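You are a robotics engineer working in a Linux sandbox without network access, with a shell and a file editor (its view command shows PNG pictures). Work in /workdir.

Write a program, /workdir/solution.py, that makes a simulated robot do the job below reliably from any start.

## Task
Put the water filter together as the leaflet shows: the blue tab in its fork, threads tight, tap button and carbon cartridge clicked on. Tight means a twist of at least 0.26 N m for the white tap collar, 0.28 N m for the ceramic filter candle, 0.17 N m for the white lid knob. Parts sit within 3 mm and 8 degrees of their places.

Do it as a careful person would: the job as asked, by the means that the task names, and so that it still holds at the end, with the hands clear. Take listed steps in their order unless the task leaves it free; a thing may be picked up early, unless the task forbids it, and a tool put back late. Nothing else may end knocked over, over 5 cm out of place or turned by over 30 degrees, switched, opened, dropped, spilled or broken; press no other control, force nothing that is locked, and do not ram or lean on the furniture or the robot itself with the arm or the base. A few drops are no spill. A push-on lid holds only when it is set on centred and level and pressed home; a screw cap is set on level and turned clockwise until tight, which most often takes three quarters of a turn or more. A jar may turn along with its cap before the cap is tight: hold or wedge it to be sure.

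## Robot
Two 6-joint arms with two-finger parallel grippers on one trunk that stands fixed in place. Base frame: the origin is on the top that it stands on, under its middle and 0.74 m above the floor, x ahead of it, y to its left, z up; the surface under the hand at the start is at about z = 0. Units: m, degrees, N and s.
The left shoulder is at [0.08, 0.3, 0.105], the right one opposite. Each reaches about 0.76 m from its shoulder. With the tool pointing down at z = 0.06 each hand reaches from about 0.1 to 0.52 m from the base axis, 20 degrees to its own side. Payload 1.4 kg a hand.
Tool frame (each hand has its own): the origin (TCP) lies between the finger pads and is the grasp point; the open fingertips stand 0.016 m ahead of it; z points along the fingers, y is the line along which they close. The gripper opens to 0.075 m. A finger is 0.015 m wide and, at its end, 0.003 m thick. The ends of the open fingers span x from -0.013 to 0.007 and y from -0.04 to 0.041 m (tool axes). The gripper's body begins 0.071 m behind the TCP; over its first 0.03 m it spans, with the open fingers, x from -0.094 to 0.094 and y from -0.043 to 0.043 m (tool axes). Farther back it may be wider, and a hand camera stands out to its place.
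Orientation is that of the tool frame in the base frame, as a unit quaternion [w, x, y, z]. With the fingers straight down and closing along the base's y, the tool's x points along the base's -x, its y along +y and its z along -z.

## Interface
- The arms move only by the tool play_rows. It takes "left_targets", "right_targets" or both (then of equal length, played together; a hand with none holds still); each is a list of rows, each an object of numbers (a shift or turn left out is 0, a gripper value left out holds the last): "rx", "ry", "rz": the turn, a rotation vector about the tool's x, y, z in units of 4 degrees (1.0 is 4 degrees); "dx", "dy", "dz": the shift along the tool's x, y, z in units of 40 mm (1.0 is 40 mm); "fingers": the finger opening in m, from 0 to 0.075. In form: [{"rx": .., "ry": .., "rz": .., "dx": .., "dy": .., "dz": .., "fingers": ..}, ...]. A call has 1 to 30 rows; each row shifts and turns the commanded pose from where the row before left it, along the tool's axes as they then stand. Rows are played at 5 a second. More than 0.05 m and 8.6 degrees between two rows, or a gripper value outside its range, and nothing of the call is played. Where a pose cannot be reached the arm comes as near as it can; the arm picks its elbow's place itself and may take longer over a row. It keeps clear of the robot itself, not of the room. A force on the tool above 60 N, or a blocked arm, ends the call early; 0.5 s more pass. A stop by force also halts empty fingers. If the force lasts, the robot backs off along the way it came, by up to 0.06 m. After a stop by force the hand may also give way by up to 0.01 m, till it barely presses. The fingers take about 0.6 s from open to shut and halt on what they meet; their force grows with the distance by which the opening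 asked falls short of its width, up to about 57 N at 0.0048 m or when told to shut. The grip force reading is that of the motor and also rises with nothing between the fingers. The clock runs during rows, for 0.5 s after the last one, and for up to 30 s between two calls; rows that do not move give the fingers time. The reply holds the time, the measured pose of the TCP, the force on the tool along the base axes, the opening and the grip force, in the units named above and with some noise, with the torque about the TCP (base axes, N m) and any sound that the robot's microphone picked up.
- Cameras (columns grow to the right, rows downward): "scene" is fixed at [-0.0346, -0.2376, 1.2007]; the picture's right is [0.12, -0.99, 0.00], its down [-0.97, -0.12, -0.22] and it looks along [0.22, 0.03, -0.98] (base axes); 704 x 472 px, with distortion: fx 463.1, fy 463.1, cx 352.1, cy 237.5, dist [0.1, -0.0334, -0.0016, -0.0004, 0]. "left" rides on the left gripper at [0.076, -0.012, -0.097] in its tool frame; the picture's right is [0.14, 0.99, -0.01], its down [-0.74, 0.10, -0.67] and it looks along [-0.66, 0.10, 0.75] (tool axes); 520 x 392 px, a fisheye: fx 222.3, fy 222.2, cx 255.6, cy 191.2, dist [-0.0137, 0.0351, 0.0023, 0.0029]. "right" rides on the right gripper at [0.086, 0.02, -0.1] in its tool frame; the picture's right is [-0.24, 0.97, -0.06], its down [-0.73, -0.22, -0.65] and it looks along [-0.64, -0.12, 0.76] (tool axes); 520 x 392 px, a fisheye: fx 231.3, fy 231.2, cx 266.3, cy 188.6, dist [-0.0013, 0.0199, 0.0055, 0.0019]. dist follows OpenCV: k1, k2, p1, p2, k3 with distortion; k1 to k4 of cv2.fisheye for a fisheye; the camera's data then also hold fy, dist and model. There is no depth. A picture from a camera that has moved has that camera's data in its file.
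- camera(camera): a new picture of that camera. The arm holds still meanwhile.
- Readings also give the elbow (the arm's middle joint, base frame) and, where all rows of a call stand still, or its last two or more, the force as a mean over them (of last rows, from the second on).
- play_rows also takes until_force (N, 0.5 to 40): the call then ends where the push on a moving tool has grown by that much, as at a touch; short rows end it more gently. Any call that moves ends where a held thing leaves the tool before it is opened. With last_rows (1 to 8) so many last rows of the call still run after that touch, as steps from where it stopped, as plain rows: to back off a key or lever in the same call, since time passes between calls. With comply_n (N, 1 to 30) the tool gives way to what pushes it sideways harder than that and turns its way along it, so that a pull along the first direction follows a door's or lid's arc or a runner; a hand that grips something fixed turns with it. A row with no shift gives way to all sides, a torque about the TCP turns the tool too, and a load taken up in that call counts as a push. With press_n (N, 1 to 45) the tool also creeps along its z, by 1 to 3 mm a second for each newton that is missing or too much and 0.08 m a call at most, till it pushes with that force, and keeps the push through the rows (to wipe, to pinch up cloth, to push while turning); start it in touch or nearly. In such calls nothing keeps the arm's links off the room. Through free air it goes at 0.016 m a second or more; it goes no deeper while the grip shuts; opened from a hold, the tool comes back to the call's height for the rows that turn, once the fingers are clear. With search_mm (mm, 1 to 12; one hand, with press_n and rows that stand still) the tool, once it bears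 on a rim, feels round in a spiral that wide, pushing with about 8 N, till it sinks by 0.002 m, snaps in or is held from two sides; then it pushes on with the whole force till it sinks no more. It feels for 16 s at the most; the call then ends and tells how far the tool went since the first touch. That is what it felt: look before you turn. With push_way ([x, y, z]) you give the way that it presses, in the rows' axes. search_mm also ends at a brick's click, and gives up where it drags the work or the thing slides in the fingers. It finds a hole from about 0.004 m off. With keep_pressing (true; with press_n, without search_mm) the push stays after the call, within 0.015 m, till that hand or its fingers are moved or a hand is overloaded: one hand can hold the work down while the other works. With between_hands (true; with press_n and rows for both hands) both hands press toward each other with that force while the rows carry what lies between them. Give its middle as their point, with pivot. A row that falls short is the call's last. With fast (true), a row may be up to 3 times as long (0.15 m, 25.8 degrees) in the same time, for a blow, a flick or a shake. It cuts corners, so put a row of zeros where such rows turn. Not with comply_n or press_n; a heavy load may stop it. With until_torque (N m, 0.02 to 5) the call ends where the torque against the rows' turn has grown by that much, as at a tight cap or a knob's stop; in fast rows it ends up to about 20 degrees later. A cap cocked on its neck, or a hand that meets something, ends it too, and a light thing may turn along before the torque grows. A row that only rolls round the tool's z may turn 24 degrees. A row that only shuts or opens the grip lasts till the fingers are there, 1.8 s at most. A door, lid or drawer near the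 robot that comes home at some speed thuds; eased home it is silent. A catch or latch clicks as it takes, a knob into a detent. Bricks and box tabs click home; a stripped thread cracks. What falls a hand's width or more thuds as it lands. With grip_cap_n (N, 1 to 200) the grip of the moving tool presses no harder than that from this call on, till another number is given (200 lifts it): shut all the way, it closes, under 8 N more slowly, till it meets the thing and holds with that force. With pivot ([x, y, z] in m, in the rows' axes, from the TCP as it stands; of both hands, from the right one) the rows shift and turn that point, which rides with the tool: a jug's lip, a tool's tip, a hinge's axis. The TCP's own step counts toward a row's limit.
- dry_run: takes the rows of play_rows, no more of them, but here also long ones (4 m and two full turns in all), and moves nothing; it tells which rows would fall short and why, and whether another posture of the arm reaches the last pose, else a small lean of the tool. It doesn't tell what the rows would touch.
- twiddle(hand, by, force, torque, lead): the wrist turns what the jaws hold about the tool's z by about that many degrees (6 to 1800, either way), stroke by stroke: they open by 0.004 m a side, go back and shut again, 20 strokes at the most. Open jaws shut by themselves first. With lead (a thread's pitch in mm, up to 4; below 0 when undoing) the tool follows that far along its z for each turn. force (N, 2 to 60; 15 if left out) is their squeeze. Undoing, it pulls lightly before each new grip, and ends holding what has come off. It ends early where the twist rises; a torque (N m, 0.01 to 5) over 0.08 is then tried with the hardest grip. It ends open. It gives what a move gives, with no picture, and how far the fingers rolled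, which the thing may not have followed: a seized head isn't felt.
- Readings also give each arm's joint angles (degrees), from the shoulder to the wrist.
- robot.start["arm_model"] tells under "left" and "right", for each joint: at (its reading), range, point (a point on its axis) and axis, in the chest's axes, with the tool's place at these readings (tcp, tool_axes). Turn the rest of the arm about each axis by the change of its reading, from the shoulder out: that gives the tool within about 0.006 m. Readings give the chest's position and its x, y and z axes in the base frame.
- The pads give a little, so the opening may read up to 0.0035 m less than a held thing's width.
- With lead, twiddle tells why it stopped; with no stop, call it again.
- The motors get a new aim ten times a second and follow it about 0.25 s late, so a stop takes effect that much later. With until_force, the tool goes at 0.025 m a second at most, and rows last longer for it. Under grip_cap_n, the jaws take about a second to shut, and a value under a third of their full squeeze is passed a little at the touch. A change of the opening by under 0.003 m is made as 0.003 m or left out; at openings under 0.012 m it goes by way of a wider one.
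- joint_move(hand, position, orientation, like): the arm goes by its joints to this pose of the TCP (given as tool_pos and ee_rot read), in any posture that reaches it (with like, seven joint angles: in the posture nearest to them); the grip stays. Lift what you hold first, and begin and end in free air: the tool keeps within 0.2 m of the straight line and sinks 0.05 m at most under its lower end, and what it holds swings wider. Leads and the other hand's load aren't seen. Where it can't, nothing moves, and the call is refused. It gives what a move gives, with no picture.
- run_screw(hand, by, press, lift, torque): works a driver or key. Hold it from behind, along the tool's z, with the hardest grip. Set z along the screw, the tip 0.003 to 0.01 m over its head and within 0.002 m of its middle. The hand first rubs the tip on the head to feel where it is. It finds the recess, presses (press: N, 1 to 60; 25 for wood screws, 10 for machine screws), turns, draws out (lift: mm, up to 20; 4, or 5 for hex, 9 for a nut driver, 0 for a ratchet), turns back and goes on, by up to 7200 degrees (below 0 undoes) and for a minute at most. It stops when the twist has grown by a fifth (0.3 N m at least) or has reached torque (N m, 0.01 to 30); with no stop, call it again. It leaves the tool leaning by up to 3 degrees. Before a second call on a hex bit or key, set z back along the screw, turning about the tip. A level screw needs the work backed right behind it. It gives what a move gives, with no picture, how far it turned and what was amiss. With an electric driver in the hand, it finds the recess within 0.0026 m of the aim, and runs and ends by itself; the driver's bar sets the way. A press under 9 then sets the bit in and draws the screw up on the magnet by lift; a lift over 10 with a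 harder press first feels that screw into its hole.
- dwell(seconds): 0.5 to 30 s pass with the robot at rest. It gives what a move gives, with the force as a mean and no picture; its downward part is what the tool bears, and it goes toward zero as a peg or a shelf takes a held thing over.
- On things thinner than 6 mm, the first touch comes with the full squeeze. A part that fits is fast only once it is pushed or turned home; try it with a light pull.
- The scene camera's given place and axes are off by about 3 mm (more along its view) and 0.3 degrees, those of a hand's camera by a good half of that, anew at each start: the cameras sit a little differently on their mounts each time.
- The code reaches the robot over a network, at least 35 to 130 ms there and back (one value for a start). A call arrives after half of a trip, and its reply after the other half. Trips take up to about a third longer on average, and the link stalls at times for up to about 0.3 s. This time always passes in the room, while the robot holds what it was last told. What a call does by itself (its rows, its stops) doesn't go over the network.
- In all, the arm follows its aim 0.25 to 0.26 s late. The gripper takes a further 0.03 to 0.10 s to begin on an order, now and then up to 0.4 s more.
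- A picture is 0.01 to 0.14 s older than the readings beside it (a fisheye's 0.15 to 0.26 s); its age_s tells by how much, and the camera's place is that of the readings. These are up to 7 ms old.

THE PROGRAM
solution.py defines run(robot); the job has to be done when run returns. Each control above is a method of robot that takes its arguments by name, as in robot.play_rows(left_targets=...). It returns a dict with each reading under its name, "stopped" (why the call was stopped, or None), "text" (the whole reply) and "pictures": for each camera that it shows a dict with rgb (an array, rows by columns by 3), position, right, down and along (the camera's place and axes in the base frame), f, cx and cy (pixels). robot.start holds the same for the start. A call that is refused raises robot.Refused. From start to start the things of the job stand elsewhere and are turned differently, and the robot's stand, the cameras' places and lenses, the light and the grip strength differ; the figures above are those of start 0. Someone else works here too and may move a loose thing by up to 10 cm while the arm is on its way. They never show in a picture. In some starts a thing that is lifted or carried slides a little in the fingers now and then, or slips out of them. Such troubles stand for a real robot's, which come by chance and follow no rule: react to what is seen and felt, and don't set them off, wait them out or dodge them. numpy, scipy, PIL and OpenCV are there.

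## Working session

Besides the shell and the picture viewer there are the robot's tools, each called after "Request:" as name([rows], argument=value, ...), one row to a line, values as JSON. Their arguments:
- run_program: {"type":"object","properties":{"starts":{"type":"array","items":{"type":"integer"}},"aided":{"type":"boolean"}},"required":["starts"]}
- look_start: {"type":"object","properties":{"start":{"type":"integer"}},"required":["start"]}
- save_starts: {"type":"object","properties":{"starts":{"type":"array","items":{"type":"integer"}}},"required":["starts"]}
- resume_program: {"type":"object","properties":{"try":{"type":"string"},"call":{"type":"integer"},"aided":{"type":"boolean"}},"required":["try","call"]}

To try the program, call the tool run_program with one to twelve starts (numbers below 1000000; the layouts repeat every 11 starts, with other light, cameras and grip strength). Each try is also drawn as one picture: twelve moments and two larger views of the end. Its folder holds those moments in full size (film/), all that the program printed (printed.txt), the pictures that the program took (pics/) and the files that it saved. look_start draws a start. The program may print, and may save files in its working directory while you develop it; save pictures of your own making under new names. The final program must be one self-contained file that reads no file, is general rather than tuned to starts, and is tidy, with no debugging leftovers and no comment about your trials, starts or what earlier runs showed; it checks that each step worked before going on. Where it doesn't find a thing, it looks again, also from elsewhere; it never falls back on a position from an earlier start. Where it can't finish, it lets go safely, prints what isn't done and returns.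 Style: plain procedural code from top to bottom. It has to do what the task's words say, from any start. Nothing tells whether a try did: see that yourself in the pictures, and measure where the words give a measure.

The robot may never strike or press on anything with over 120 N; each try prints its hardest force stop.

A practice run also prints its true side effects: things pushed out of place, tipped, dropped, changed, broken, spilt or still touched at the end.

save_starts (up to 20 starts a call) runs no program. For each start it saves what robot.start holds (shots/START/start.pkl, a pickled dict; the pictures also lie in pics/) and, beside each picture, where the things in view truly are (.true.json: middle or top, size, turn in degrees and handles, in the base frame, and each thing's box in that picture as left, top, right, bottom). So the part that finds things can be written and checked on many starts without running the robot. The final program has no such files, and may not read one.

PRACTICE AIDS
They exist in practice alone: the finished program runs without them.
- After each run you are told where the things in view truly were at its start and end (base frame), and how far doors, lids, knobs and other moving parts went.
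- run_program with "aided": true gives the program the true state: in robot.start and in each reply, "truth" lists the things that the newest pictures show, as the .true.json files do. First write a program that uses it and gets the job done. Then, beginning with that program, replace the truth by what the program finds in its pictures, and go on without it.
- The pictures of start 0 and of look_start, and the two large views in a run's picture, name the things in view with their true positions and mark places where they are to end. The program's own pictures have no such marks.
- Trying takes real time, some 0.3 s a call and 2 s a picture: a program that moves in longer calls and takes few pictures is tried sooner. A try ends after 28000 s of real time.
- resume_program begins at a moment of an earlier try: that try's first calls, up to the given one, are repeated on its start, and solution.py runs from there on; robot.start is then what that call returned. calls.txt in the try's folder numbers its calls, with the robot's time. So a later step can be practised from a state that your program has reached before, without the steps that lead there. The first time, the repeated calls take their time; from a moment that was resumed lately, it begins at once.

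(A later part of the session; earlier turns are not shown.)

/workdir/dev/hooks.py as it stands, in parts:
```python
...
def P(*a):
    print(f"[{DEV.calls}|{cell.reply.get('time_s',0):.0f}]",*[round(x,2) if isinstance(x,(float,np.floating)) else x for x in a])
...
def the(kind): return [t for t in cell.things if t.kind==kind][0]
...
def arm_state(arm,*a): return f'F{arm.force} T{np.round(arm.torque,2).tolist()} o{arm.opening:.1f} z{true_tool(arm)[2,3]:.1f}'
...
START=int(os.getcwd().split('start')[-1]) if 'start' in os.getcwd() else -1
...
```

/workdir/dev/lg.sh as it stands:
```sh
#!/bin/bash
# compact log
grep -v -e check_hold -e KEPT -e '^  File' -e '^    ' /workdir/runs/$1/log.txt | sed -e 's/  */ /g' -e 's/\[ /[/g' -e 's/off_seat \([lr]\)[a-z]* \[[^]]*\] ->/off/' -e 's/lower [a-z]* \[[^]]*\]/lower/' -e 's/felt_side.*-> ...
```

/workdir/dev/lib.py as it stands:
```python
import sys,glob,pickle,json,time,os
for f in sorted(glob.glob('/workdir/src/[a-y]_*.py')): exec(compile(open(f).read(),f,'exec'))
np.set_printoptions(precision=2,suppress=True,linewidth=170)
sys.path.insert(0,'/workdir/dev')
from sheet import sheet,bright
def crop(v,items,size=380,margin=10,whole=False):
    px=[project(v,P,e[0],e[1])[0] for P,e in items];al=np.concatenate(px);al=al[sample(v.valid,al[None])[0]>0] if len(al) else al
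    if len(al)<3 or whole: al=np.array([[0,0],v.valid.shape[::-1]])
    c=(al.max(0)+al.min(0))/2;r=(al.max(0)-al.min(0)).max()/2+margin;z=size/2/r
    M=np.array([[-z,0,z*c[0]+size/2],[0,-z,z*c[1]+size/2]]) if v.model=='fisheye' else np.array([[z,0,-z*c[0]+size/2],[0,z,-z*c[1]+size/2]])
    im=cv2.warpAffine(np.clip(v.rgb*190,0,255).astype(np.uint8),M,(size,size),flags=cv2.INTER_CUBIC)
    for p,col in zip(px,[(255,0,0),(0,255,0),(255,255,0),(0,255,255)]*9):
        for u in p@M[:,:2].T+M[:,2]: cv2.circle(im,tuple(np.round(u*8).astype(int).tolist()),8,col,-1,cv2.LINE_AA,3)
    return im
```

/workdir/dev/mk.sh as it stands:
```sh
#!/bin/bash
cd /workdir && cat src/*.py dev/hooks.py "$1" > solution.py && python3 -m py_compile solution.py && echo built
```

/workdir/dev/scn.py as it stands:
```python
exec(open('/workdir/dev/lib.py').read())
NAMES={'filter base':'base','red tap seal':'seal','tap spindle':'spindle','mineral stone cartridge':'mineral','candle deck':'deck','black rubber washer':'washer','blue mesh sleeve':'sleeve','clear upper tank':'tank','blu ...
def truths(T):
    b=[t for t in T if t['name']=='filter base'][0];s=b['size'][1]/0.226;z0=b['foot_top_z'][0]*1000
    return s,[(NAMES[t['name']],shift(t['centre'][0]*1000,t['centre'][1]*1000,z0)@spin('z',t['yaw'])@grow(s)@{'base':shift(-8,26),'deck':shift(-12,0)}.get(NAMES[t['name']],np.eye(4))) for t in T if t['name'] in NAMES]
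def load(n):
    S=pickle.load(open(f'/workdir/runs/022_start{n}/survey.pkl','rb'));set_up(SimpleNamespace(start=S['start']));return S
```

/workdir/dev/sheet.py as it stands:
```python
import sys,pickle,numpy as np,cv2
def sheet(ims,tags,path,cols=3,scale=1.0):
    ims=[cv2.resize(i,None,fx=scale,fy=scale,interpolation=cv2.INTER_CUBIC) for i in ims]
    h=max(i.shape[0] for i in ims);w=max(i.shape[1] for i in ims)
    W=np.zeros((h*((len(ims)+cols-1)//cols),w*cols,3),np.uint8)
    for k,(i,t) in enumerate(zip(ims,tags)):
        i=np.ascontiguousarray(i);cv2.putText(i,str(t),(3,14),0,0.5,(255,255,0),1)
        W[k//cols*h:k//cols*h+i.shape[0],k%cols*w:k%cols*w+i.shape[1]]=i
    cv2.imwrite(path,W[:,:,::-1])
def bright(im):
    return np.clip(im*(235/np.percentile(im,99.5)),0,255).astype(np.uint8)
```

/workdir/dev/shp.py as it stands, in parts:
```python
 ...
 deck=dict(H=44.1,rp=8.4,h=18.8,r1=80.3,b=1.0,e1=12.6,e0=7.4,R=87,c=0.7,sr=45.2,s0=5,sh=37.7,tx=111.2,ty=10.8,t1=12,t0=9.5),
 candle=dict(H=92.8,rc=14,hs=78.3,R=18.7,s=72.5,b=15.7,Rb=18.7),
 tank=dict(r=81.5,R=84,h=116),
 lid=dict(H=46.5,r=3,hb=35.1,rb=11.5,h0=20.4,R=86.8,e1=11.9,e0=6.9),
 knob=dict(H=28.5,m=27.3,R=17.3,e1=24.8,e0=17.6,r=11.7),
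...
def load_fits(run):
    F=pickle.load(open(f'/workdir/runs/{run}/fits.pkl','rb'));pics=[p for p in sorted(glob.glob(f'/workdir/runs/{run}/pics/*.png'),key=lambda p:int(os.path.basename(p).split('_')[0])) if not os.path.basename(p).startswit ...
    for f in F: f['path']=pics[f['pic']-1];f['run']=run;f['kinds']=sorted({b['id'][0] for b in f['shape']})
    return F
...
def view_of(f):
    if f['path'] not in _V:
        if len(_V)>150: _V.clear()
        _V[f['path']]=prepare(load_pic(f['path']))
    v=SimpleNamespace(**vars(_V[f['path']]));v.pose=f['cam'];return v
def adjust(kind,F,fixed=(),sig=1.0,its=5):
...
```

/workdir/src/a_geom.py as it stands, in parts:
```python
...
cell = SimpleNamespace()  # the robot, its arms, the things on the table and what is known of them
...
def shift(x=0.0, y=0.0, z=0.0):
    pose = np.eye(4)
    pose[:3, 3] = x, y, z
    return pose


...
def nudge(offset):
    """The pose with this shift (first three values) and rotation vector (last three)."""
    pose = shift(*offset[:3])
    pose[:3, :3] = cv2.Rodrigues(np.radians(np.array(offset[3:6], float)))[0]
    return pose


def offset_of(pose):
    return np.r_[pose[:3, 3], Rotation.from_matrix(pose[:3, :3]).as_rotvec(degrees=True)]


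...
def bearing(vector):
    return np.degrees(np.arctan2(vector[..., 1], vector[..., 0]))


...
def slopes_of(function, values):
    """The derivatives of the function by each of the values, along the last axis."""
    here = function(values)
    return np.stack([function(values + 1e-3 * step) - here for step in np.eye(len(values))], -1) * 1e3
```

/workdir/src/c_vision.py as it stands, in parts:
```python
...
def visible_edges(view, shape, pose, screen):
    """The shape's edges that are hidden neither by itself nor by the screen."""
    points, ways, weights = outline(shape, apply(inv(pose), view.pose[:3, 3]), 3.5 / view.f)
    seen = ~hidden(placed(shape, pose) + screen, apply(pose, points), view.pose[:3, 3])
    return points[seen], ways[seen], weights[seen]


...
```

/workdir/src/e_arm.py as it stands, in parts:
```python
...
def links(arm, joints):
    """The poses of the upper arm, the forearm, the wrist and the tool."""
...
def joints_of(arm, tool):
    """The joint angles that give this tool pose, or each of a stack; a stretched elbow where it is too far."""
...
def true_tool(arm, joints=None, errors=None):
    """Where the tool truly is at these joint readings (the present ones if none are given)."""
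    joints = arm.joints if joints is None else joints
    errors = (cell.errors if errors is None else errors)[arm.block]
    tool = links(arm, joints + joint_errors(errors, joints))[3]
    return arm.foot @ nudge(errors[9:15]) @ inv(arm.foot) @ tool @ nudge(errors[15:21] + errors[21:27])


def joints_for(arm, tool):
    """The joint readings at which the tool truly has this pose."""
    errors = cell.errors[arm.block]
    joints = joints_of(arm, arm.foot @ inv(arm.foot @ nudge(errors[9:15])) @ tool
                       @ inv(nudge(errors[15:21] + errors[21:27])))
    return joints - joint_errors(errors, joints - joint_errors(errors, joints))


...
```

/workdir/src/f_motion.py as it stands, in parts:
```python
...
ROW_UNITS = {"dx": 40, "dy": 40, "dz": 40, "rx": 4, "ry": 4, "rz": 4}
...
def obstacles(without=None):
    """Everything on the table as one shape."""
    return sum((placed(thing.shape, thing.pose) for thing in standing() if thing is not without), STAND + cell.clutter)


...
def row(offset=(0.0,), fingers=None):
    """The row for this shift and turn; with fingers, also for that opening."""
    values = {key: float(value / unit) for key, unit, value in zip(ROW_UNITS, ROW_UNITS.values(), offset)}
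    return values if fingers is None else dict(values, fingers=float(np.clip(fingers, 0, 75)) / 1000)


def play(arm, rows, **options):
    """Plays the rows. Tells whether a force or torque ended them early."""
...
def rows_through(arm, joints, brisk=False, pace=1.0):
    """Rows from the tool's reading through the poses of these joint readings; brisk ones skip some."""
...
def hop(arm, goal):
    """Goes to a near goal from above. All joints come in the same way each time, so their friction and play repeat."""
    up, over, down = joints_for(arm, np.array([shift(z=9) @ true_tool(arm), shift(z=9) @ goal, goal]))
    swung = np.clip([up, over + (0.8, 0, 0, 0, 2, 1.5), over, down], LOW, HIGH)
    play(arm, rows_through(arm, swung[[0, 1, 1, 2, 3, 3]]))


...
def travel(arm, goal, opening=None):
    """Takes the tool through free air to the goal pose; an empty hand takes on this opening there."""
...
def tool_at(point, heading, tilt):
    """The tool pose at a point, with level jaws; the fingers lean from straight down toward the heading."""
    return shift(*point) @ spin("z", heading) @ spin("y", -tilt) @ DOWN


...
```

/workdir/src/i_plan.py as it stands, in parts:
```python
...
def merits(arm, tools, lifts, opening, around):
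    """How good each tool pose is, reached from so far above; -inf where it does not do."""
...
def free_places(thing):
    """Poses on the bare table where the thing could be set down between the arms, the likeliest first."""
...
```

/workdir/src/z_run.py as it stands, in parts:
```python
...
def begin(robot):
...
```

```bash
cd /workdir && cat > exp/e27.py <<'E'
def experiment(robot):
    CMD={}
    real=robot.r.play_rows
    class R:
        start=robot.start;Refused=robot.Refused
        def camera(s,**k): return robot.camera(**k)
        def play_rows(s,**k):
            for a in cell.arms:
                if a.name not in CMD: CMD[a.name]=a.read.copy()
                for r in k.get(a.name+'_targets',[]): CMD[a.name]=CMD[a.name]@nudge([r.get(q,0)*u for q,u in ROW_UNITS.items()])
            return robot.play_rows(**k)
    begin(R())
    log=[]
    arm=cell.arms[START%2]
    for pose in free_places(the('button')):
        h=bearing(pose[:3,3]-arm.foot[:3,3])+15
        T=tool_at(pose[:3,3]+(0,0,20),h,30)
        if merits(arm,T[None],(0,30),5,obstacles())[0]>8: break
    travel(arm,shift(z=20)@T,0)
    def rec(tag):
        log.append(dict(tag=tag,cmd=CMD[arm.name].copy(),read=arm.read.copy(),F=arm.force,T=arm.torque,side=arm.side));P(tag,(joints_of(arm,CMD[arm.name])-arm.joints).round(2).tolist(),arm_state(arm))
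    def go(d):
        t=true_tool(arm);play(arm,rows_through(arm,joints_for(arm,np.array([shift(*d[:3])@t@nudge([0,0,0,*d[3:]])])))+[row()]*3);rec(str(d))
    rec('free')
    for i in range(14):
        go((0,0,-3,0,0,0))
        if arm.force[2]>22: break
    for d in ((4,0,0,0,0,0),(4,0,0,0,0,0),(-8,0,0,0,0,0),(-6,0,0,0,0,0),(-6,0,0,0,0,0),(8,0,0,0,0,0),(0,6,0,0,0,0),(0,6,0,0,0,0),(0,-12,0,0,0,0),(0,-6,0,0,0,0),(0,-6,0,0,0,0),(0,12,0,0,0,0),(0,0,0,0,0,5),(0,0,0,0,0,-8),(0,0,4,0,0,0),(0,0,4,0,0,0),(0,0,4,0,0,0),(0,0,8,0,0,0)): go(d)
    g=shift(z=10)@true_tool(arm);hop(arm,g)
    for i in range(8):
        hop(arm,true_tool(arm));P('hop',(true_tool(arm)-g)[:3,3].round(2).tolist());rec('hop')
    pickle.dump(log,open('k.pkl','wb'))
E
dev/mk.sh exp/e27.py; dev/lg.sh 033_start4 | sed -n '1,75p'
```

```text
built
[5|10] survey {'lid': (1, 0.4, 0.45, [(86.8, (view) -> None missing []
[5|10] === STEP 6 ('deck', 0)
[5|10] next_carry deck [374.3 134.8 107.1] -> (deck[437. -59. 0.] plan(left w0 t28 20>20 sFalse m32) None)
[16|50] calibrate left -> None base est [373.1 138. -2.5] -90.8 size 0.954 true [347. 131. 55.] tilt 0 yaw -91.0 [-0.007, 0.117]
[20|55] go_above deck[436. -56. -3.] plan(left w0 t28 20>20 sFalse m32) -> True
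[25|62] grip left deck 57 0 -> None F[-2. 2.6 -0.3] T[0.07, -0.08, 0.0] o15.4 z35.4
[29|68] off [-3.3 -2.5 23.1 0.3 0.4 1.5]
[31|70] off [-0.3 -1.1 22.1 -0.2 -0.1 0. ]
[33|73] off [-0.4 0.3 18.9 0.1 -0.1 -0.1]
[35|76] off [-0.1 0.6 18.8 -0.2 -0.1 0. ]
[39|84] lower -> 3.6 F[0.6 0. 2.1] T[-0.02, 0.06, 0.0] o15.4 z148.3
[39|84] side [0.3 0.2]
[40|84] off [3. 1.7 4. 0.9 -2.4 0.4]
[43|90] lower -> 0.5 F[1.9 -0.8 1. ] T[0.12, 0.23, -0.08] o15.4 z145.0
[43|90] IN by readings [-0.6 0. 0.5 1.1 -2.1 0.1]
[44|90] off [-1.5 -0.7 0.3 0.4 -0.2 0.2]
[47|93] seat_check left deck [0. 0. 112.9] -> [-1.4 -1. 1.2 -0.4 0.3 0.6]
[47|93] base est [372.3 139.4 -2.3] -90.2 size 0.954 true [347. 131. 55.] tilt 0 yaw -91.0 [-0.007, 0.117] [(([371., 127., 124.]), 0, -90.0, [0.102, 0.145])]
[47|93] === STEP 7 ('washer', 0)
[47|93] next_carry washer [409.6 117.7 123.9] -> (washer[124. -129. -2.] plan(left w0 t24 -80>60 sFalse m22) None)
[49|99] go_above washer[124. -129. -2.] plan(left w0 t24 -80>60 sFalse m22) -> True
[51|103] lower 3 -> -0.4 F[-0.2 0.4 3.2] T[-0.01, -0.16, 0.02] o48.2 z14.3
[52|105] grip left washer 14 0 -> None F[0.1 0.1 4.4] T[0.06, -0.02, 0.01] o29.9 z14.1
[55|110] off [0.5 -0.5 30.3 -0.1 -2.3 -0.4]
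[57|113] off [-0.1 -0.3 24.6 0. 0.7 0.2]
[59|118] lower -> -1.3 F[1.7 -1. 3.8] T[0.03, -0.01, 0.03] o31.0 z140.4
[59|118] IN by readings [1.4 -0.4 -1.3 -0.2 -0.2 0.1]
[60|118] off [0.3 0.4 -0.1 -0.1 -1.1 0.2]
[63|121] seat_check left washer [22.6 39.1 132.2] -> [-0.1 -0. 0.3 0.5 -0.1 -0. ]
[63|121] base est [372.4 139.4 -2.5] -90.1 size 0.954 true [347. 131. 55.] tilt 0 yaw -91.0 [-0.007, 0.117] [(([407., 118., 124.]), 0, -115.0, [0.121, 0.126]), (([188., 4
[63|121] === STEP 10 ('candle', 0)
[63|121] next_carry candle [409.7 117.7 129.1] -> (candle[132. 142. 15.] plan(left w0 t66 12>120 s120.0 m24) None)
[65|127] go_above candle[130. 143. 15.] plan(left w0 t66 12>120 s120.0 m24) -> True
[70|134] grip left candle 40 0 -> None F[-0.1 0. -0. ] T[-0.01, 0.02, 0.0] o35.4 z22.1
[73|141] off [-4.4 -1.2 23.6 -0.8 2.3 -0. ]
[75|143] off [0.6 0.1 19.9 0.3 0.9 0. ]
[77|146] off [-0.1 0.5 17.4 0.2 -0.4 0.2]
[79|148] off [-0.5 0.4 16.6 -0.2 0.6 -0.4]
[82|156] lower -> 10.4 F[-0.3 -1.2 4.8] T[-0.06, 0.13, -0.02] o35.4 z196.5
[82|156] side [-0.7 0.2]
[83|156] off [6.6 -1.9 11.8 -0.9 -2.1 1.1]
[86|162] lower -> 7.6 F[-0.9 -2.5 5. ] T[-0.08, 0.14, -0.04] o35.4 z193.9
[86|162] IN by readings [-2. -0.5 8.2 -0.8 -1.5 0.4]
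[87|162] off [-2. -0.7 8.6 -1. -1.9 0.2]
[88|167] twist left candle [410.5 118.1 129.1] 120.0 -> False F[-0.1 0.3 7. ] T[0.14, 0.11, 0.03] o35.2 z190.0
[90|169] best_hand fn [20. 24. 28. 32. 36. 40. 44. 48. 52. 56. 60. 64. 68.] (0 20) 41.1 True -> (left 56.0 120.0 110.0)
[92|176] part 0.65 [-0.7 -0.5 6.6 0.7 0.5] base [370.5 135.8 -3.5] -87.1 [([371.0, 128.0, 124.0], -91.0)]
[94|183] twist left candle [409.2 116. 129.3] 110.0 -> False F[-1.5 1.9 7.6] T[0.15, 0.33, 0.08] o26.1 z222.8
[96|186] part 0.75 [-0.3 0.6 5.5 0.1 0.1] base [371.5 134.6 -3.6] -87.4 [([372.0, 126.0, 124.0], -91.0)]
[98|192] twist left candle [410.2 114.6 129.2] 110.0 -> False F[-0.6 4.7 6.6] T[0.01, 0.36, 0.07] o25.6 z222.9
[100|194] part 0.69 [-0.1 0.6 4.3 -0.3 0.1] base [372. 134.1 -3.8] -87.5 [([374.0, 127.0, 124.0], -93.0)]
[102|201] twist left candle [410.7 114.1 129.2] 110.0 -> False F[1.9 3.7 9.6] T[-0.01, 0.42, 0.07] o25.8 z223.0
[104|203] part 0.75 [0.4 0.8 3.3 0.3 0.6] base [374.6 133.9 -4.1] -87.6 [([377.0, 128.0, 124.0], -96.0)]
[106|210] twist left candle [413.3 113.7 129.1] 110.0 -> False F[-3.3 4.1 5.6] T[-0.04, 0.2, 0.08] o25.9 z223.2
[108|212] part 0.7 [0.5 0.9 2.7 1. 1. ] base [376. 133.9 -4.1] -87.8 [([379.0, 128.0, 124.0], -96.0)]
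[110|219] twist left candle [414.6 113.5 129.2] 110.0 -> False F[-1.6 3.4 7. ] T[0.03, 0.34, 0.1] o25.8 z223.5
[112|221] part 0.71 [1.1 1.1 2.4 0.6 0.4] base [377.1 133.2 -4.1] -87.8 [([380.0, 128.0, 124.0], -98.0)]
[114|228] twist left candle [415.7 112.9 129.2] 110.0 -> False F[-1.9 3.2 7.7] T[0.1, 0.33, 0.12] o25.9 z222.3
[116|230] part 0.75 [0.7 1.1 2. 0.1 0.2] base [377.2 133.2 -3.9] -87.9 [([381.0, 128.0, 124.0], -98.0)]
[118|236] twist left candle [415.7 112.8 129.2] 110.0 -> False F[-2.3 3.8 7.6] T[0.12, 0.14, 0.07] o25.6 z222.5
[120|239] part 0.72 [0.7 1.2 1.7 -0.8 -0.3] base [377.9 132.3 -3.7] -88.1 [([381.0, 128.0, 124.0], -98.0)]
[122|246] twist left candle [416.3 111.8 129.2] 110.0 -> False F[-1.8 4.9 7.3] T[-0.03, 0.23, 0.05] o25.8 z222.5
[124|249] part 0.66 [-0.2 1.2 1. -1.5 -0.4] base [378.5 131.1 -3.5] -88.2 [([383.0, 128.0, 124.0], -99.0)]
[126|253] >> stopped in row 12 (left hand): the torque grew by the amount asked; the commanded pose is now the measured one | stopped in row 12 (left hand)=the torque gre
[127|256] tw -78.1 F[-3.2 4.7 10.1] T[0.06, 0.11, 0.05] o25.8 z223.0
[128|258] tw -81.8 F[-4.9 5. 12. ] T[-0.03, 0.12, 0.1] o25.8 z222.0
[129|259] tw -85.6 F[-2.7 5.1 14.3] T[-0.13, 0.19, 0.02] o25.8 z221.4
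[129|259] twist left candle [416.8 110.6 129.2] 110.0 -> False F[-2.7 5.1 14.3] T[-0.13, 0.19, 0.02] o25.8 z221.4
[132|262] part 0.62 [-0.1 -0.2 -1.2 0.1 0. ] base [399.6 149.5 -3.4] -108.6 [([394.0, 139.0, 124.0], -110.0)]
candle: the left arm does not reach there
[148|303] survey (candle) -> None missing ['candle']
[148|303] best_hand fn [20. 24. 28. 32. 36. 40. 44. 48. 52. 56. 60. 64. 68.] (0 20) 41.3 True -> (left 56.0 140.0 110.0)
[151|310] part 0.72 [-0.4 0. -0.9 1.2 1.9] base [398.9 149.3 -3.3] -109.0 [([394.0, 139.0, 124.0], -110.0)]
[153|313] >> stopped in row 2 (left hand): the torque grew by the amount asked; the commanded pose is now the measured one | stopped in row 2 (left hand)=the torque grew 
[154|316] tw -5.4 F[-4.6 -4.1 12.9] T[-0.04, 0.3, 0.09] o25.8 z222.9
```

Request:
run_program(starts=[1,2,6], aided=true)

```text
start 1: the program ran to its end; ended at 96 s after 43 calls; force stops 0; side effects: none; picture: runs/034_start1/film.png
truly, at the start (base frame, m): filter base middle [0.375, -0.085, 0.055], turned -92.0 degrees; red tap seal middle [0.402, -0.522, -0.007], turned -153.0 degrees; tap spindle middle [0.152, 0.049, 0.021], turned 112.0 degrees; mineral stone cartridge middle [0.315, 0.079, 0.011], turned -59.0 degrees; candle deck middle [0.494, 0.333, 0.013], turned -74.0 degrees; black rubber washer middle [0.318, -0.426, -0.007], turned -156.0 degrees; blue mesh sleeve middle [0.539, 0.001, 0.025], turned -160.0 degrees; black rubber washer middle [0.121, 0.121, -0.007], turned 76.0 degrees; blue mesh sleeve middle [0.228, -0.465, 0.025], turned 158.0 degrees; black rubber washer middle [0.189, -0.243, -0.007], turned 2.0 degrees; blue mesh sleeve middle [0.496, -0.498, 0.025], turned 3.0 degrees; clear upper tank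 middle [0.477, 0.133, 0.049], turned -70.0 degrees; blue filter lid middle [0.481, -0.332, 0.014], turned -141.0 degrees; white tap collar middle [0.118, 0.215, 0.001], turned 51.0 degrees; blue tap button middle [0.26, 0.262, 0.0], turned -105.0 degrees; black carbon cartridge middle [0.263, 0.35, 0.005], turned 139.0 degrees
truly, at the end (base frame, m): filter base middle [0.375, -0.085, 0.055], turned -92.0 degrees; red tap seal middle [0.402, -0.522, -0.007], turned -153.0 degrees; tap spindle middle [0.152, 0.049, 0.021], turned 112.0 degrees; mineral stone cartridge middle [0.315, 0.079, 0.011], turned -59.0 degrees; candle deck middle [0.494, 0.333, 0.013], turned -74.0 degrees; black rubber washer middle [0.318, -0.426, -0.007], turned -156.0 degrees; blue mesh sleeve middle [0.539, 0.001, 0.025], turned -160.0 degrees; black rubber washer middle [0.121, 0.121, -0.007], turned 76.0 degrees; blue mesh sleeve middle [0.228, -0.465, 0.025], turned 158.0 degrees; blue mesh sleeve middle [0.496, -0.498, 0.025], turned 3.0 degrees; clear upper tank middle [0.477, 0.133, 0.049], turned -70.0 degrees; blue filter lid middle [0.481, -0.332, 0.014], turned -141.0 degrees; white tap collar middle [0.118, 0.215, 0.001], turned 51.0 degrees; blue tap button middle [0.26, 0.262, 0.0], turned -105.0 degrees; black carbon cartridge middle [0.263, 0.35, 0.005], turned 139.0 degrees; ceramic filter candle middle [0.154, -0.406, 0.009], turned -76.0 degrees

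start 2: the program ran to its end; ended at 96 s after 41 calls; force stops 0; side effects: none; picture: runs/034_start2/film.png
truly, at the start (base frame, m): filter base middle [0.363, 0.059, 0.055], turned -97.0 degrees; red tap seal middle [0.322, -0.067, -0.001], turned -79.0 degrees; tap spindle middle [0.164, 0.047, 0.024], turned 4.0 degrees; mineral stone cartridge middle [0.503, 0.117, 0.015], turned -28.0 degrees; candle deck middle [0.465, -0.134, 0.017], turned -71.0 degrees; black rubber washer middle [0.287, -0.167, -0.001], turned 15.0 degrees; blue mesh sleeve middle [0.109, 0.188, 0.028], turned 135.0 degrees; black rubber washer middle [0.173, -0.008, -0.001], turned -139.0 degrees; blue mesh sleeve middle [0.278, -0.311, 0.028], turned 27.0 degrees; black rubber washer middle [0.255, -0.23, -0.001], turned -100.0 degrees; blue mesh sleeve middle [0.101, -0.067, 0.028], turned 83.0 degrees; clear upper tank middle [0.425, 0.285, 0.049], turned -77.0 degrees; blue filter lid middle [0.645, 0.426, 0.018], turned -172.0 degrees; white tap collar middle [0.092, 0.417, 0.006], turned 143.0 degrees; blue tap button middle [0.23, 0.219, 0.005], turned -95.0 degrees; black carbon cartridge middle [0.389, 0.541, 0.01], turned -3.0 degrees
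truly, at the end (base frame, m): filter base middle [0.362, 0.057, 0.055], turned -99.0 degrees; tap spindle middle [0.164, 0.047, 0.024], turned 4.0 degrees; mineral stone cartridge middle [0.503, 0.117, 0.015], turned -28.0 degrees; candle deck middle [0.465, -0.134, 0.017], turned -71.0 degrees; black rubber washer middle [0.287, -0.167, -0.001], turned 15.0 degrees; black rubber washer middle [0.173, -0.008, -0.001], turned -139.0 degrees; blue mesh sleeve middle [0.278, -0.311, 0.028], turned 27.0 degrees; black rubber washer middle [0.255, -0.23, -0.001], turned -100.0 degrees; blue mesh sleeve middle [0.101, -0.067, 0.028], turned 83.0 degrees; clear upper tank middle [0.425, 0.285, 0.049], turned -77.0 degrees; blue filter lid middle [0.645, 0.426, 0.018], turned -172.0 degrees; white tap collar middle [0.092, 0.417, 0.006], turned 143.0 degrees; blue tap button middle [0.23, 0.219, 0.005], turned -95.0 degrees; black carbon cartridge middle [0.389, 0.541, 0.01], turned -3.0 degrees; ceramic filter candle middle [0.551, -0.01, 0.014], turned 162.0 degrees; ceramic filter candle middle [0.448, -0.285, 0.014], turned -167.0 degrees

start 6: the program ran to its end; ended at 109 s after 49 calls; force stops 0; side effects: none; picture: runs/034_start6/film.png
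truly, at the start (base frame, m): filter base middle [0.341, -0.016, 0.061], turned -78.0 degrees; red tap seal middle [0.172, -0.004, 0.001], turned -61.0 degrees; tap spindle middle [0.271, 0.136, 0.028], turned -157.0 degrees; mineral stone cartridge middle [0.338, 0.214, 0.018], turned -98.0 degrees; candle deck middle [0.508, 0.499, 0.021], turned -87.0 degrees; black rubber washer middle [0.202, 0.152, 0.001], turned -155.0 degrees; blue mesh sleeve middle [0.308, 0.333, 0.032], turned -130.0 degrees; black rubber washer middle [0.263, -0.179, 0.001], turned 176.0 degrees; blue mesh sleeve middle [0.369, -0.424, 0.032], turned 19.0 degrees; black rubber washer middle [0.207, -0.149, 0.001], turned -65.0 degrees; blue mesh sleeve middle [0.205, -0.398, 0.032], turned 137.0 degrees; clear upper tank middle [0.486, 0.231, 0.055], turned 175.0 degrees; blue filter lid middle [0.454, -0.236, 0.022], turned -30.0 degrees; white tap collar middle [0.354, 0.283, 0.009], turned -110.0 degrees; blue tap button middle [0.152, 0.076, 0.008], turned -144.0 degrees; black carbon cartridge middle [0.146, 0.404, 0.013], turned -171.0 degrees
truly, at the end (base frame, m): filter base middle [0.341, -0.016, 0.061], turned -78.0 degrees; red tap seal middle [0.172, -0.004, 0.001], turned -61.0 degrees; tap spindle middle [0.271, 0.136, 0.028], turned -157.0 degrees; mineral stone cartridge middle [0.338, 0.214, 0.018], turned -98.0 degrees; candle deck middle [0.508, 0.499, 0.021], turned -87.0 degrees; black rubber washer middle [0.202, 0.152, 0.001], turned -155.0 degrees; blue mesh sleeve middle [0.308, 0.333, 0.032], turned -130.0 degrees; black rubber washer middle [0.263, -0.179, 0.001], turned 176.0 degrees; blue mesh sleeve middle [0.369, -0.424, 0.032], turned 19.0 degrees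; black rubber washer middle [0.207, -0.149, 0.001], turned -65.0 degrees; blue mesh sleeve middle [0.205, -0.398, 0.032], turned 137.0 degrees; clear upper tank middle [0.486, 0.231, 0.055], turned 175.0 degrees; blue filter lid middle [0.454, -0.236, 0.022], turned -30.0 degrees; white tap collar middle [0.354, 0.283, 0.009], turned -110.0 degrees; black carbon cartridge middle [0.146, 0.404, 0.013], turned -171.0 degrees; ceramic filter candle middle [0.501, -0.052, 0.017], turned -142.0 degrees
```

```bash
cd /workdir && cat > /tmp/k.py <<'E'
exec(open('/workdir/dev/scn.py').read())
S=load(1)
for n in (1,2,6):
    L=pickle.load(open(f'/workdir/runs/034_start{n}/k.pkl','rb'));arm=cell.arms[L[0]['side']<0]
    D=[];TAU=[]
    for r in L:
        q=joints_of(arm,r['read']);T0=links(arm,q)[3]
        def f(qq):
            T=links(arm,qq)[3];return np.r_[(T[:3,3]-T0[:3,3])/1000,np.radians(offset_of(T@inv(T0))[3:])]
        J=slopes_of(f,q)*180/np.pi
        TAU.append(-J.T@np.r_[r['F'],r['T']]);D.append(np.radians(joints_of(arm,r['cmd'])-q))
    D=np.array(D);TAU=np.array(TAU)
    print(n,q)
    for j in range(6):
        k,b=np.polyfit(D[:,j],TAU[:,j],1);print('  j',j+1,'k',round(k,1),'b',round(b,2),'rms',np.std(TAU[:,j]-k*D[:,j]-b).round(3),'range',TAU[:,j].min().round(2),TAU[:,j].max().round(2),'d',np.degrees([D[:,j].min(),D[:,j].max()]))
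E
python3 /tmp/k.py; dev/lg.sh 034_start1 | sed -n '2,60p' | cut -c1-130
```

```text
1 [ 57.7  -12.52 138.22  25.55  81.55 -17.53]
  j 1 k 66.5 b 0.02 rms 0.293 range -0.23 1.06 d [-0.22  0.37]
  j 2 k 402.6 b -0.59 rms 0.841 range -0.35 7.67 d [-0.14  1.2 ]
  j 3 k 346.9 b 0.81 rms 1.112 range -0.85 5.72 d [-0.21  0.87]
  j 4 k 14.4 b 0.09 rms 0.226 range -1.08 0.51 d [-4.06  0.81]
  j 5 k 15.7 b 0.02 rms 0.111 range -0.53 0.47 d [-1.71  1.47]
  j 6 k 7.7 b -0.02 rms 0.04 range -0.23 0.18 d [-0.88  0.98]
2 [ 61.66   3.1  122.23  25.87  99.07  18.48]
  j 1 k 46.7 b -0.06 rms 0.267 range -0.86 0.45 d [-0.32  0.1 ]
  j 2 k 358.4 b -0.17 rms 0.804 range -0.47 7.26 d [-0.18  1.24]
  j 3 k 381.4 b 1.01 rms 0.99 range -0.48 4.87 d [-0.37  0.74]
  j 4 k 14.4 b 0.11 rms 0.234 range -0.78 0.75 d [-3.08  1.57]
  j 5 k 16.7 b 0.06 rms 0.104 range -0.53 0.24 d [-1.82  1.01]
  j 6 k 7.7 b 0.04 rms 0.052 range -0.09 0.25 d [-0.76  0.88]
6 [ 80.02   7.39 118.68  24.91  98.74  18.42]
  j 1 k 90.5 b -0.02 rms 0.233 range -1.29 0.4 d [-0.37  0.08]
  j 2 k 443.2 b 0.08 rms 0.813 range -0.45 8.23 d [-0.19  1.18]
  j 3 k 251.6 b 0.89 rms 0.704 range -0.33 4.37 d [-0.46  0.86]
  j 4 k 15.4 b 0.03 rms 0.201 range -1.29 0.55 d [-4.06  1.35]
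  j 5 k 15.0 b 0.02 rms 0.089 range -0.6 0.44 d [-2.17  1.32]
  j 6 k 6.7 b 0.02 rms 0.044 range -0.07 0.24 d [-0.62  1.33]
[6|41] free [0.09, 0.18, 0.18, -0.31, 0.17, -0.11] F[0. 0.3 0.4] T[-0.04, 0.0, -0.01] o0.0 z40.4
[7|43] (0, 0, -3, 0, 0, 0) [0.13, 0.22, 0.18, -0.35, 0.19, -0.07] F[0. -0.2 0.7] T[-0.01, -0.01, -0.01] o0.0 z37.5
[8|44] (0, 0, -3, 0, 0, 0) [-0.15, -0.02, 0.31, -0.32, 0.11, -0.23] F[0.1 -0.4 1. ] T[0.01, -0.01, 0.01] o0.0 z34.1
[9|46] (0, 0, -3, 0, 0, 0) [0.17, 0.23, -0.13, -0.17, 0.22, -0.1] F[-0.1 0.1 0.6] T[-0.02, 0.04, -0.04] o0.0 z30.1
[10|47] (0, 0, -3, 0, 0, 0) [0.08, 0.14, -0.07, -0.14, 0.18, -0.18] F[0.4 0.7 0.9] T[-0.02, 0.03, -0.02] o0.0 z27.1
[11|48] (0, 0, -3, 0, 0, 0) [0.09, 0.25, 0.03, -0.34, 0.18, -0.17] F[-0.2 -0. 0.8] T[0.01, 0.05, -0.01] o0.0 z24.8
[12|50] (0, 0, -3, 0, 0, 0) [0.01, 0.08, 0.0, -0.12, 0.17, -0.18] F[-0.4 -0.2 0.9] T[-0.01, 0.03, 0.02] o0.0 z21.2
[13|51] (0, 0, -3, 0, 0, 0) [0.16, 0.16, -0.17, -0.0, 0.07, -0.08] F[-0.4 0.1 1.2] T[0.01, 0.01, 0.01] o0.0 z17.8
[14|52] (0, 0, -3, 0, 0, 0) [0.22, 0.4, 0.08, -0.6, 0.1, -0.19] F[-1.7 -2. 10.6] T[-0.11, 0.0, 0.0] o0.0 z16.4
[15|54] (0, 0, -3, 0, 0, 0) [0.24, 0.83, 0.28, -1.17, 0.24, -0.13] F[-2.4 -5.2 21. ] T[-0.17, 0.06, 0.0] o0.0 z15.6
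[16|55] (0, 0, -3, 0, 0, 0) [0.33, 0.97, 0.22, -1.46, 0.44, -0.15] F[-3.5 -7.1 26.3] T[-0.23, 0.09, 0.0] o0.0 z12.6
[17|57] (4, 0, 0, 0, 0, 0) [0.19, 1.0, 0.31, -2.06, 0.88, -0.51] F[-4.8 -8.3 24.8] T[-0.23, 0.04, 0.0] o0.0 z12.6
[18|58] (4, 0, 0, 0, 0, 0) [0.14, 0.86, 0.38, -2.58, 1.47, -0.88] F[-6. -9.6 28.3] T[-0.18, 0.07, -0.02] o0.0 z12.0
[19|59] (-8, 0, 0, 0, 0, 0) [0.36, 0.88, 0.42, -1.7, 0.78, -0.03] F[-2.1 -7.4 24.9] T[-0.26, 0.09, -0.01] o0.0 z12.8
[20|61] (-6, 0, 0, 0, 0, 0) [0.29, 0.75, 0.72, -1.3, -0.46, 0.51] F[-0.5 -6.6 22.3] T[-0.22, 0.09, 0.03] o0.0 z13.9
[21|62] (-6, 0, 0, 0, 0, 0) [0.24, 0.79, 0.35, -0.19, -1.71, 0.98] F[0.1 -7.2 22.7] T[-0.22, 0.03, 0.04] o0.0 z13.6
[22|64] (8, 0, 0, 0, 0, 0) [0.05, 0.95, 0.35, -1.15, -0.47, 0.11] F[-4.4 -9.5 27.6] T[-0.21, 0.05, -0.02] o0.0 z12.8
[23|65] (0, 6, 0, 0, 0, 0) [0.29, 0.97, 0.61, -2.72, -0.85, 0.58] F[-3.3 -13.1 33.4] T[-0.23, 0.1, 0.04] o0.0 z12.2
[24|66] (0, 6, 0, 0, 0, 0) [0.37, 1.2, 0.68, -4.06, -1.64, 0.86] F[-3.6 -14.3 36.3] T[-0.31, 0.13, 0.07] o0.0 z12.1
[25|68] (0, -12, 0, 0, 0, 0) [0.05, 0.79, 0.64, -1.53, -0.53, -0.03] F[-3.5 -8.3 30.5] T[-0.26, 0.08, -0.01] o0.0 z12.7
[26|69] (0, -6, 0, 0, 0, 0) [0.02, 0.57, 0.69, -0.31, -0.0, -0.5] F[-2.7 -4.8 21.6] T[-0.16, 0.07, 0.0] o0.0 z13.7
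[27|70] (0, -6, 0, 0, 0, 0) [0.08, 0.38, 0.87, 0.81, 0.85, -0.82] F[-2.3 -3.6 19.5] T[-0.13, 0.11, -0.03] o0.0 z15.7
[28|72] (0, 12, 0, 0, 0, 0) [0.22, 0.85, 0.75, -1.75, -0.17, 0.21] F[-3.5 -11.2 29.4] T[-0.21, 0.06, 0.02] o0.0 z12.9
[29|73] (0, 0, 0, 0, 0, 5) [0.17, 0.79, 0.82, -1.77, -0.27, 0.79] F[-2.9 -8.2 25.1] T[-0.27, 0.08, 0.0] o0.0 z12.9
[30|75] (0, 0, 0, 0, 0, -8) [0.14, 1.04, 0.46, -1.32, -0.35, -0.73] F[-3.6 -8.9 28.4] T[-0.21, 0.12, -0.07] o0.0 z12.8
[31|76] (0, 0, 4, 0, 0, 0) [0.25, 0.74, 0.3, -0.72, -0.17, -0.43] F[-2.6 -6.2 19.8] T[-0.17, 0.1, -0.04] o0.0 z15.5
[32|78] (0, 0, 4, 0, 0, 0) [0.28, 0.25, -0.02, 0.19, -0.15, -0.25] F[-0.7 -2.7 4. ] T[-0.07, 0.01, -0.04] o0.0 z16.9
[33|79] (0, 0, 4, 0, 0, 0) [0.08, 0.02, -0.21, 0.23, -0.16, -0.07] F[0.1 -0.2 -0.9] T[-0.01, -0.01, -0.05] o0.0 z18.9
[34|80] (0, 0, 8, 0, 0, 0) [0.32, -0.14, -0.13, 0.16, 0.02, 0.24] F[-0. 0.2 -1. ] T[0.0, -0.01, 0.01] o0.0 z26.5
[36|84] hop [-1.6, 0.1, 1.5]
[36|84] hop [-0.21, 0.27, -0.09, -0.18, -0.5, -0.27] F[-0.3 -0.8 0.9] T[0.0, 0.01, -0.03] o0.0 z38.0
[37|86] hop [-1.5, 0.7, 2.3]
[37|86] hop [-0.22, 0.33, 0.01, -0.2, -0.44, -0.3] F[-0.2 0.9 0.8] T[-0.03, -0.01, -0.04] o0.0 z38.8
[38|87] hop [-1.6, -0.8, 0.8]
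[38|87] hop [0.15, 0.16, -0.11, -0.33, -0.04, -0.17] F[-1.7 -1. -0.8] T[-0.01, 0.03, -0.04] o0.0 z37.3
[39|89] hop [-1.3, 0.2, 1.4]
[39|89] hop [0.1, 0.18, -0.06, -0.14, -0.04, -0.24] F[0.3 0.9 -0.4] T[-0.01, 0.01, -0.03] o0.0 z37.9
[40|91] hop [-1.0, -0.2, 1.2]
[40|91] hop [0.25, 0.1, -0.01, -0.28, 0.17, 0.29] F[-0.3 0. 0.5] T[0.0, 0.01, 0.01] o0.0 z37.7
[41|93] hop [-1.7, 0.3, 1.1]
[41|93] hop [0.12, 0.13, -0.08, -0.15, 0.19, 0.06] F[0.6 1.4 -0.6] T[-0.03, 0.0, -0.03] o0.0 z37.6
[42|94] hop [-1.3, -0.1, 0.5]
[42|94] hop [0.17, 0.06, -0.16, -0.05, 0.07, -0.02] F[0.6 -1.1 1. ] T[-0.02, -0.01, -0.04] o0.0 z37.0
[43|96] hop [-1.4, 0.9, 1.0]
[43|96] hop [-0.01, 0.02, -0.04, 0.01, -0.06, -0.18] F[-1.2 -0.8 0.7] T[0.02, -0.01, -0.02] o0.0 z37.5
real 88 cpu 26 {'play_rows': [42, 51, 96], 'camera': [1, 1, 0]}
```

View /workdir/runs/033_start4/fits02.jpg

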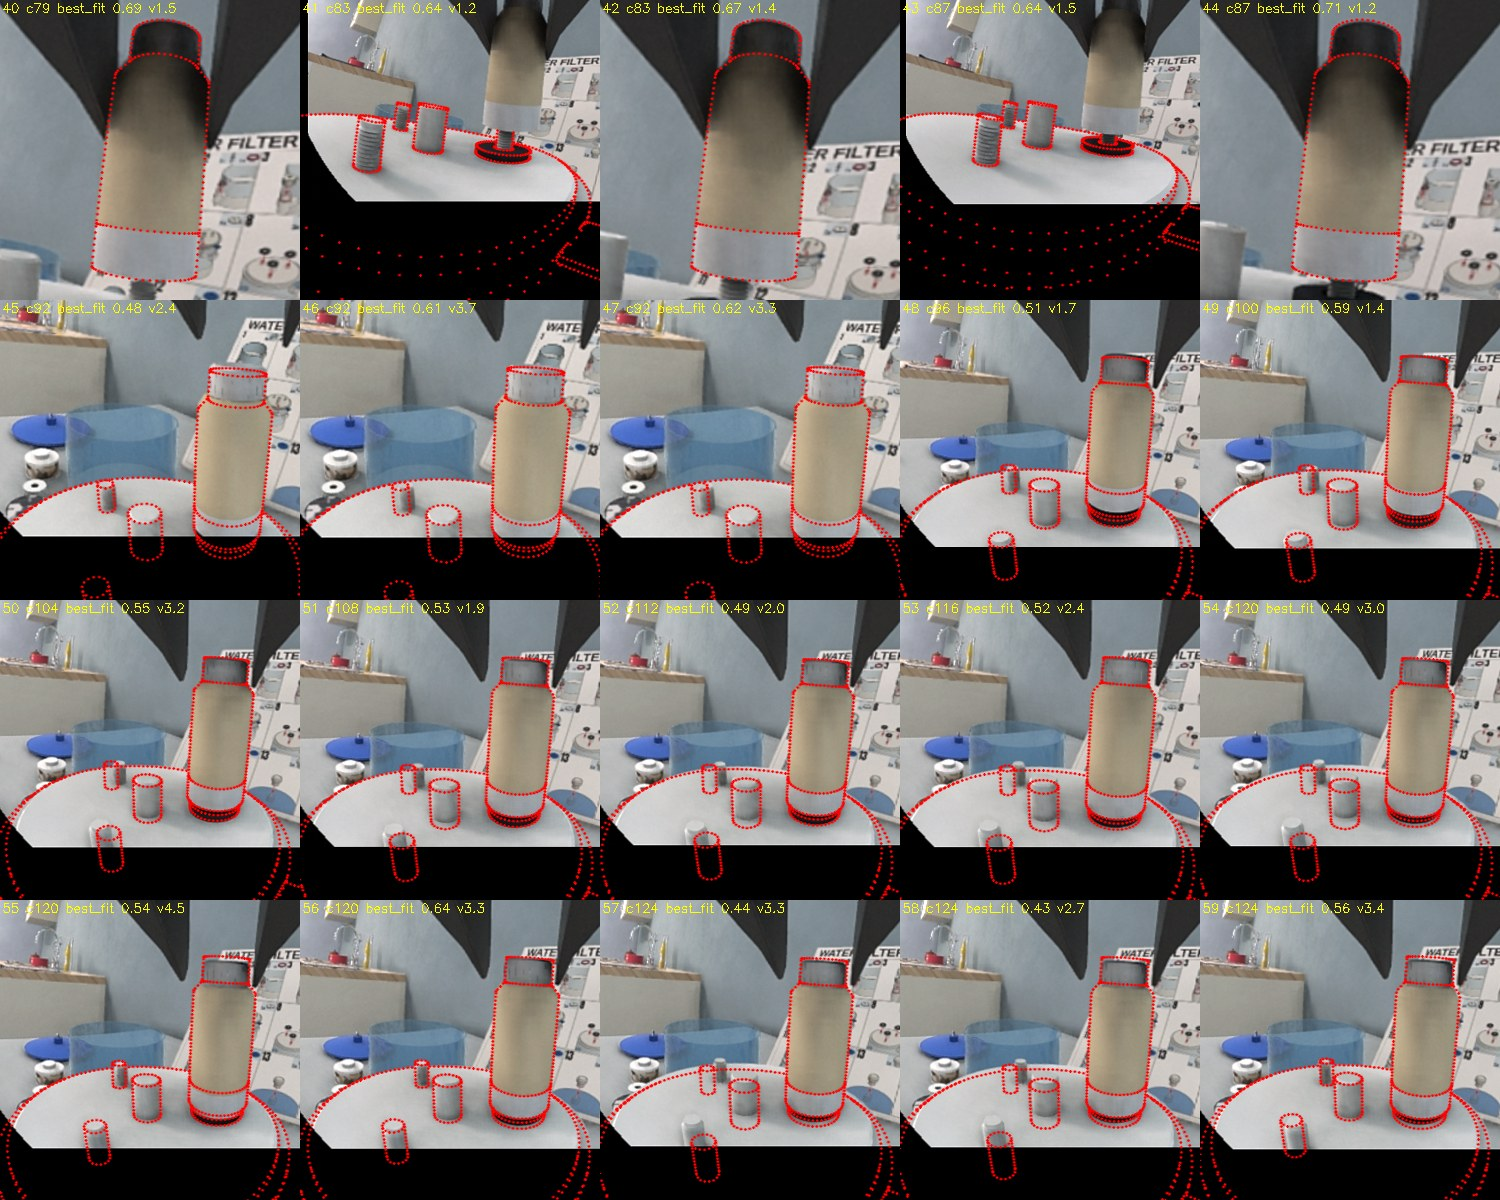

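```bash
cd /workdir && cat > /tmp/b.py <<'E'
exec(open('/workdir/dev/lib.py').read());exec(open('/workdir/dev/shp.py').read())
import collections
F=sum((load_fits(f'033_start{n}') for n in (1,2,4,7)),[])
c=collections.Counter((tuple(f['kinds']),f['who']) for f in F)
for k,v in c.items(): print(k,v,np.mean([f['found'].score for f in F if (tuple(f['kinds']),f['who'])==k]).round(2))
for f in F:
    for t in f['truth']:
        if 'candle' in t['name'] and 'deck' not in t['name'] or 'knob' in t['name']: c[f['run'],t['name'],str(t['size'])]=1
print([k for k in c if len(k)==3])
E
python3 /tmp/b.py; python3 - <<'E'
import json,glob,collections
import numpy as np
D=collections.defaultdict(list)
for p in glob.glob('/workdir/shots/*/'):
    T={}
    for q in glob.glob(p+'pics/*.true.json'):
        j=json.load(open(q));j=j if isinstance(j,list) else j.get('things',j)
        for t in j: T[t['name']]=np.array(t['size'])*1000
    if 'filter base' in T and 'blue filter lid' in T:
        s=(T['filter base'][1]+T['blue filter lid'][0])/400
        for k,v in T.items(): D[k].append(v/s)
for k,v in D.items(): print(k,len(v),np.mean(v,0).round(2),np.std(v,0).round(2))
E
```

```text
(('base',), 'locate') 53 0.54
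(('deck',), 'locate') 49 0.54
(('deck',), 'check_hold') 21 0.61
(('deck',), 'seat_check') 4 0.61
(('tank',), 'locate') 3 0.59
(('tank',), 'check_hold') 10 0.56
(('tank',), 'seat_check') 2 0.7
(('lid',), 'locate') 9 0.75
(('deck', 'tank'), 'locate') 14 0.4
(('lid',), 'check_hold') 5 0.86
(('lid',), 'seat_check') 1 0.83
(('knob',), 'locate') 3 0.47
(('knob',), 'check_hold') 12 0.42
(('knob', 'lid'), 'locate') 19 0.61
(('knob',), 'seat_check') 1 0.59
(('washer',), 'locate') 3 0.85
(('washer',), 'check_hold') 6 0.65
(('washer',), 'seat_check') 2 0.84
(('candle',), 'locate') 3 0.77
(('deck', 'washer'), 'locate') 9 0.62
(('candle',), 'check_hold') 9 0.66
(('candle', 'deck', 'washer'), 'locate') 41 0.49
[('033_start4', 'ceramic filter candle', '[0.036, 0.036, 0.089]')]
filter base 20 [190.65 226.1  128.98] [0.26 0.17 0.15]
red tap seal 20 [29.86 29.86  5.28] [0.31 0.31 0.23]
tap spindle 20 [18.86 18.86 60.78] [0.24 0.24 0.3 ]
mineral stone cartridge 20 [54.46 54.46 39.92] [0.33 0.33 0.29]
candle deck 20 [197.92 173.9   45.03] [0.27 0.17 0.26]
black rubber washer 20 [33.6  33.6   5.28] [0.33 0.33 0.23]
blue mesh sleeve 20 [45.76 45.76 69.  ] [0.3  0.3  0.24]
clear upper tank 20 [167.59 167.59 116.19] [0.48 0.48 0.33]
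blue filter lid 20 [173.9  173.9   47.14] [0.17 0.17 0.25]
white tap collar 20 [31.29 31.29 20.38] [0.28 0.28 0.33]
blue tap button 19 [27.06 27.06 17.8 ] [0.26 0.26 0.22]
black carbon cartridge 20 [54.46 54.46 29.18] [0.33 0.33 0.25]
ceramic filter candle 2 [37.7  37.7  93.19] [0. 0. 0.]
```

```bash
cd /workdir && sed -i "s/base=dict(f=44.9.*/base=dict(f=44.9,s0=28,s1=32.4,sh=51.1,Rf=83.6,Rb=88.5,r=82,R=83.8,H=119.5,d=124.2,tb=5.4,tn=10.3,th=88.6,ts=71.8,tR=14.7,t0=38.2,fx1=103.1,fy=16.3,fi=11.9,fz0=102.2,fz1=117.2,fz2=127.2,px=89.6),/; s/tank=dict(r=81.5,R=84,h=116)/tank=dict(r=81.8,R=83.8,h=116.2)/; s/h0=20.4,R=86.8/h0=20.4,R=87/; s/candle=dict(H=92.8/candle=dict(H=93/" dev/shp.py && cat > /tmp/b.py <<'E'
exec(open('/workdir/dev/lib.py').read());exec(open('/workdir/dev/shp.py').read())
F=sum((load_fits(f'033_start{n}') for n in (1,2,4,7)),[])
best={}
for f in F:
    k=(f['path'],tuple(f['kinds']))
    if k not in best or f['found'].score>best[k]['found'].score: best[k]=f
for kind in sys.argv[1:]:
    G=[f for f in best.values() if f['kinds']==[kind] and f['found'].score>0.4]
    for f in G: f['found'].pose=f['found'].pose@f['shape'][0]['pose']
    print(kind,len(G));S,poses=adjust(kind,G,fixed=('H',) if kind=='candle' else ('R',),its=4)
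    ims=[crop(view_of(f),[(Q,visible_edges(view_of(f),S,Q,f['screen']))],375) for f,Q in list(zip(G,poses))[::max(1,len(G)//8)][:8]]
    ims+=[ims[0]*0]*(8-len(ims));cv2.imwrite(f'/tmp/{kind}.jpg',np.vstack([np.hstack(ims[:4]),np.hstack(ims[4:])])[:,:,::-1])
E
(OMP_NUM_THREADS=1 python3 /tmp/b.py base knob tank > /tmp/o1 &  OMP_NUM_THREADS=1 python3 /tmp/b.py deck candle lid > /tmp/o2; wait); cat /tmp/o1 /tmp/o2
```

```text
base 41
0 rms 0.323 score 0.645
1 rms 0.313 score 0.637
2 rms 0.312 score 0.643
3 rms 0.305 score 0.649
f=44.5(0.2), s0=28.1(0.1), s1=32.4(0.1), sh=51.1(0.3), Rf=84.5(0.1), Rb=88.5(0.1), r=82.2(0.1), H=119.6(0.2), d=124.1(0.1), tb=5.4(0.1), tn=10.4(0.0), th=88.4(0.3), ts=71.8(0.3), tR=14.8(0.1), t0=38.1(0.4), fx1=103.0(0.1), fy=16.4(0.1), fi=11.8(0.1), fz0=102.3(0.3), fz1=117.1(0.3), fz2=126.9(0.3), px=89.6(0.1)
knob 9
0 rms 0.311 score 0.465
1 rms 0.283 score 0.49
2 rms 0.261 score 0.493
3 rms 0.254 score 0.497
H=28.5(1.0), m=28.4(0.2), e1=25.5(0.2), e0=17.8(0.1), r=11.6(0.1)
tank 15
0 rms 0.268 score 0.584
1 rms 0.267 score 0.583
2 rms 0.265 score 0.583
3 rms 0.265 score 0.584
r=81.7(0.1), h=116.0(0.1)
deck 56
0 rms 0.341 score 0.616
1 rms 0.287 score 0.624
2 rms 0.265 score 0.626
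3 rms 0.259 score 0.624
H=43.7(0.2), rp=8.5(0.0), h=19.4(0.2), r1=79.9(0.0), b=2.1(0.1), e1=12.2(0.2), e0=6.8(0.2), c=0.3(0.1), sr=45.1(0.0), s0=5.0(0.0), sh=37.7(0.2), tx=110.7(0.1), ty=10.3(0.1), t1=11.4(0.2), t0=7.8(0.2)
candle 12
0 rms 0.302 score 0.683
1 rms 0.268 score 0.682
2 rms 0.255 score 0.687
3 rms 0.253 score 0.692
rc=14.5(0.1), hs=79.6(0.1), R=19.2(0.0), s=72.8(0.2), b=16.0(0.1), Rb=19.3(0.1)
lid 14
0 rms 0.204 score 0.84
1 rms 0.196 score 0.844
2 rms 0.195 score 0.844
3 rms 0.195 score 0.844
H=46.6(0.4), r=3.0(0.1), hb=35.1(0.4), rb=11.4(0.0), h0=20.3(0.4), e1=12.0(0.4), e0=6.8(0.4)
```

```bash
cd /tmp && python3 -c "
import cv2,numpy as np
cv2.imwrite('/tmp/m.jpg',np.vstack([cv2.imread('/tmp/deck.jpg'),cv2.imread('/tmp/knob.jpg')[:375]]))"
```

```text
(no output)
```

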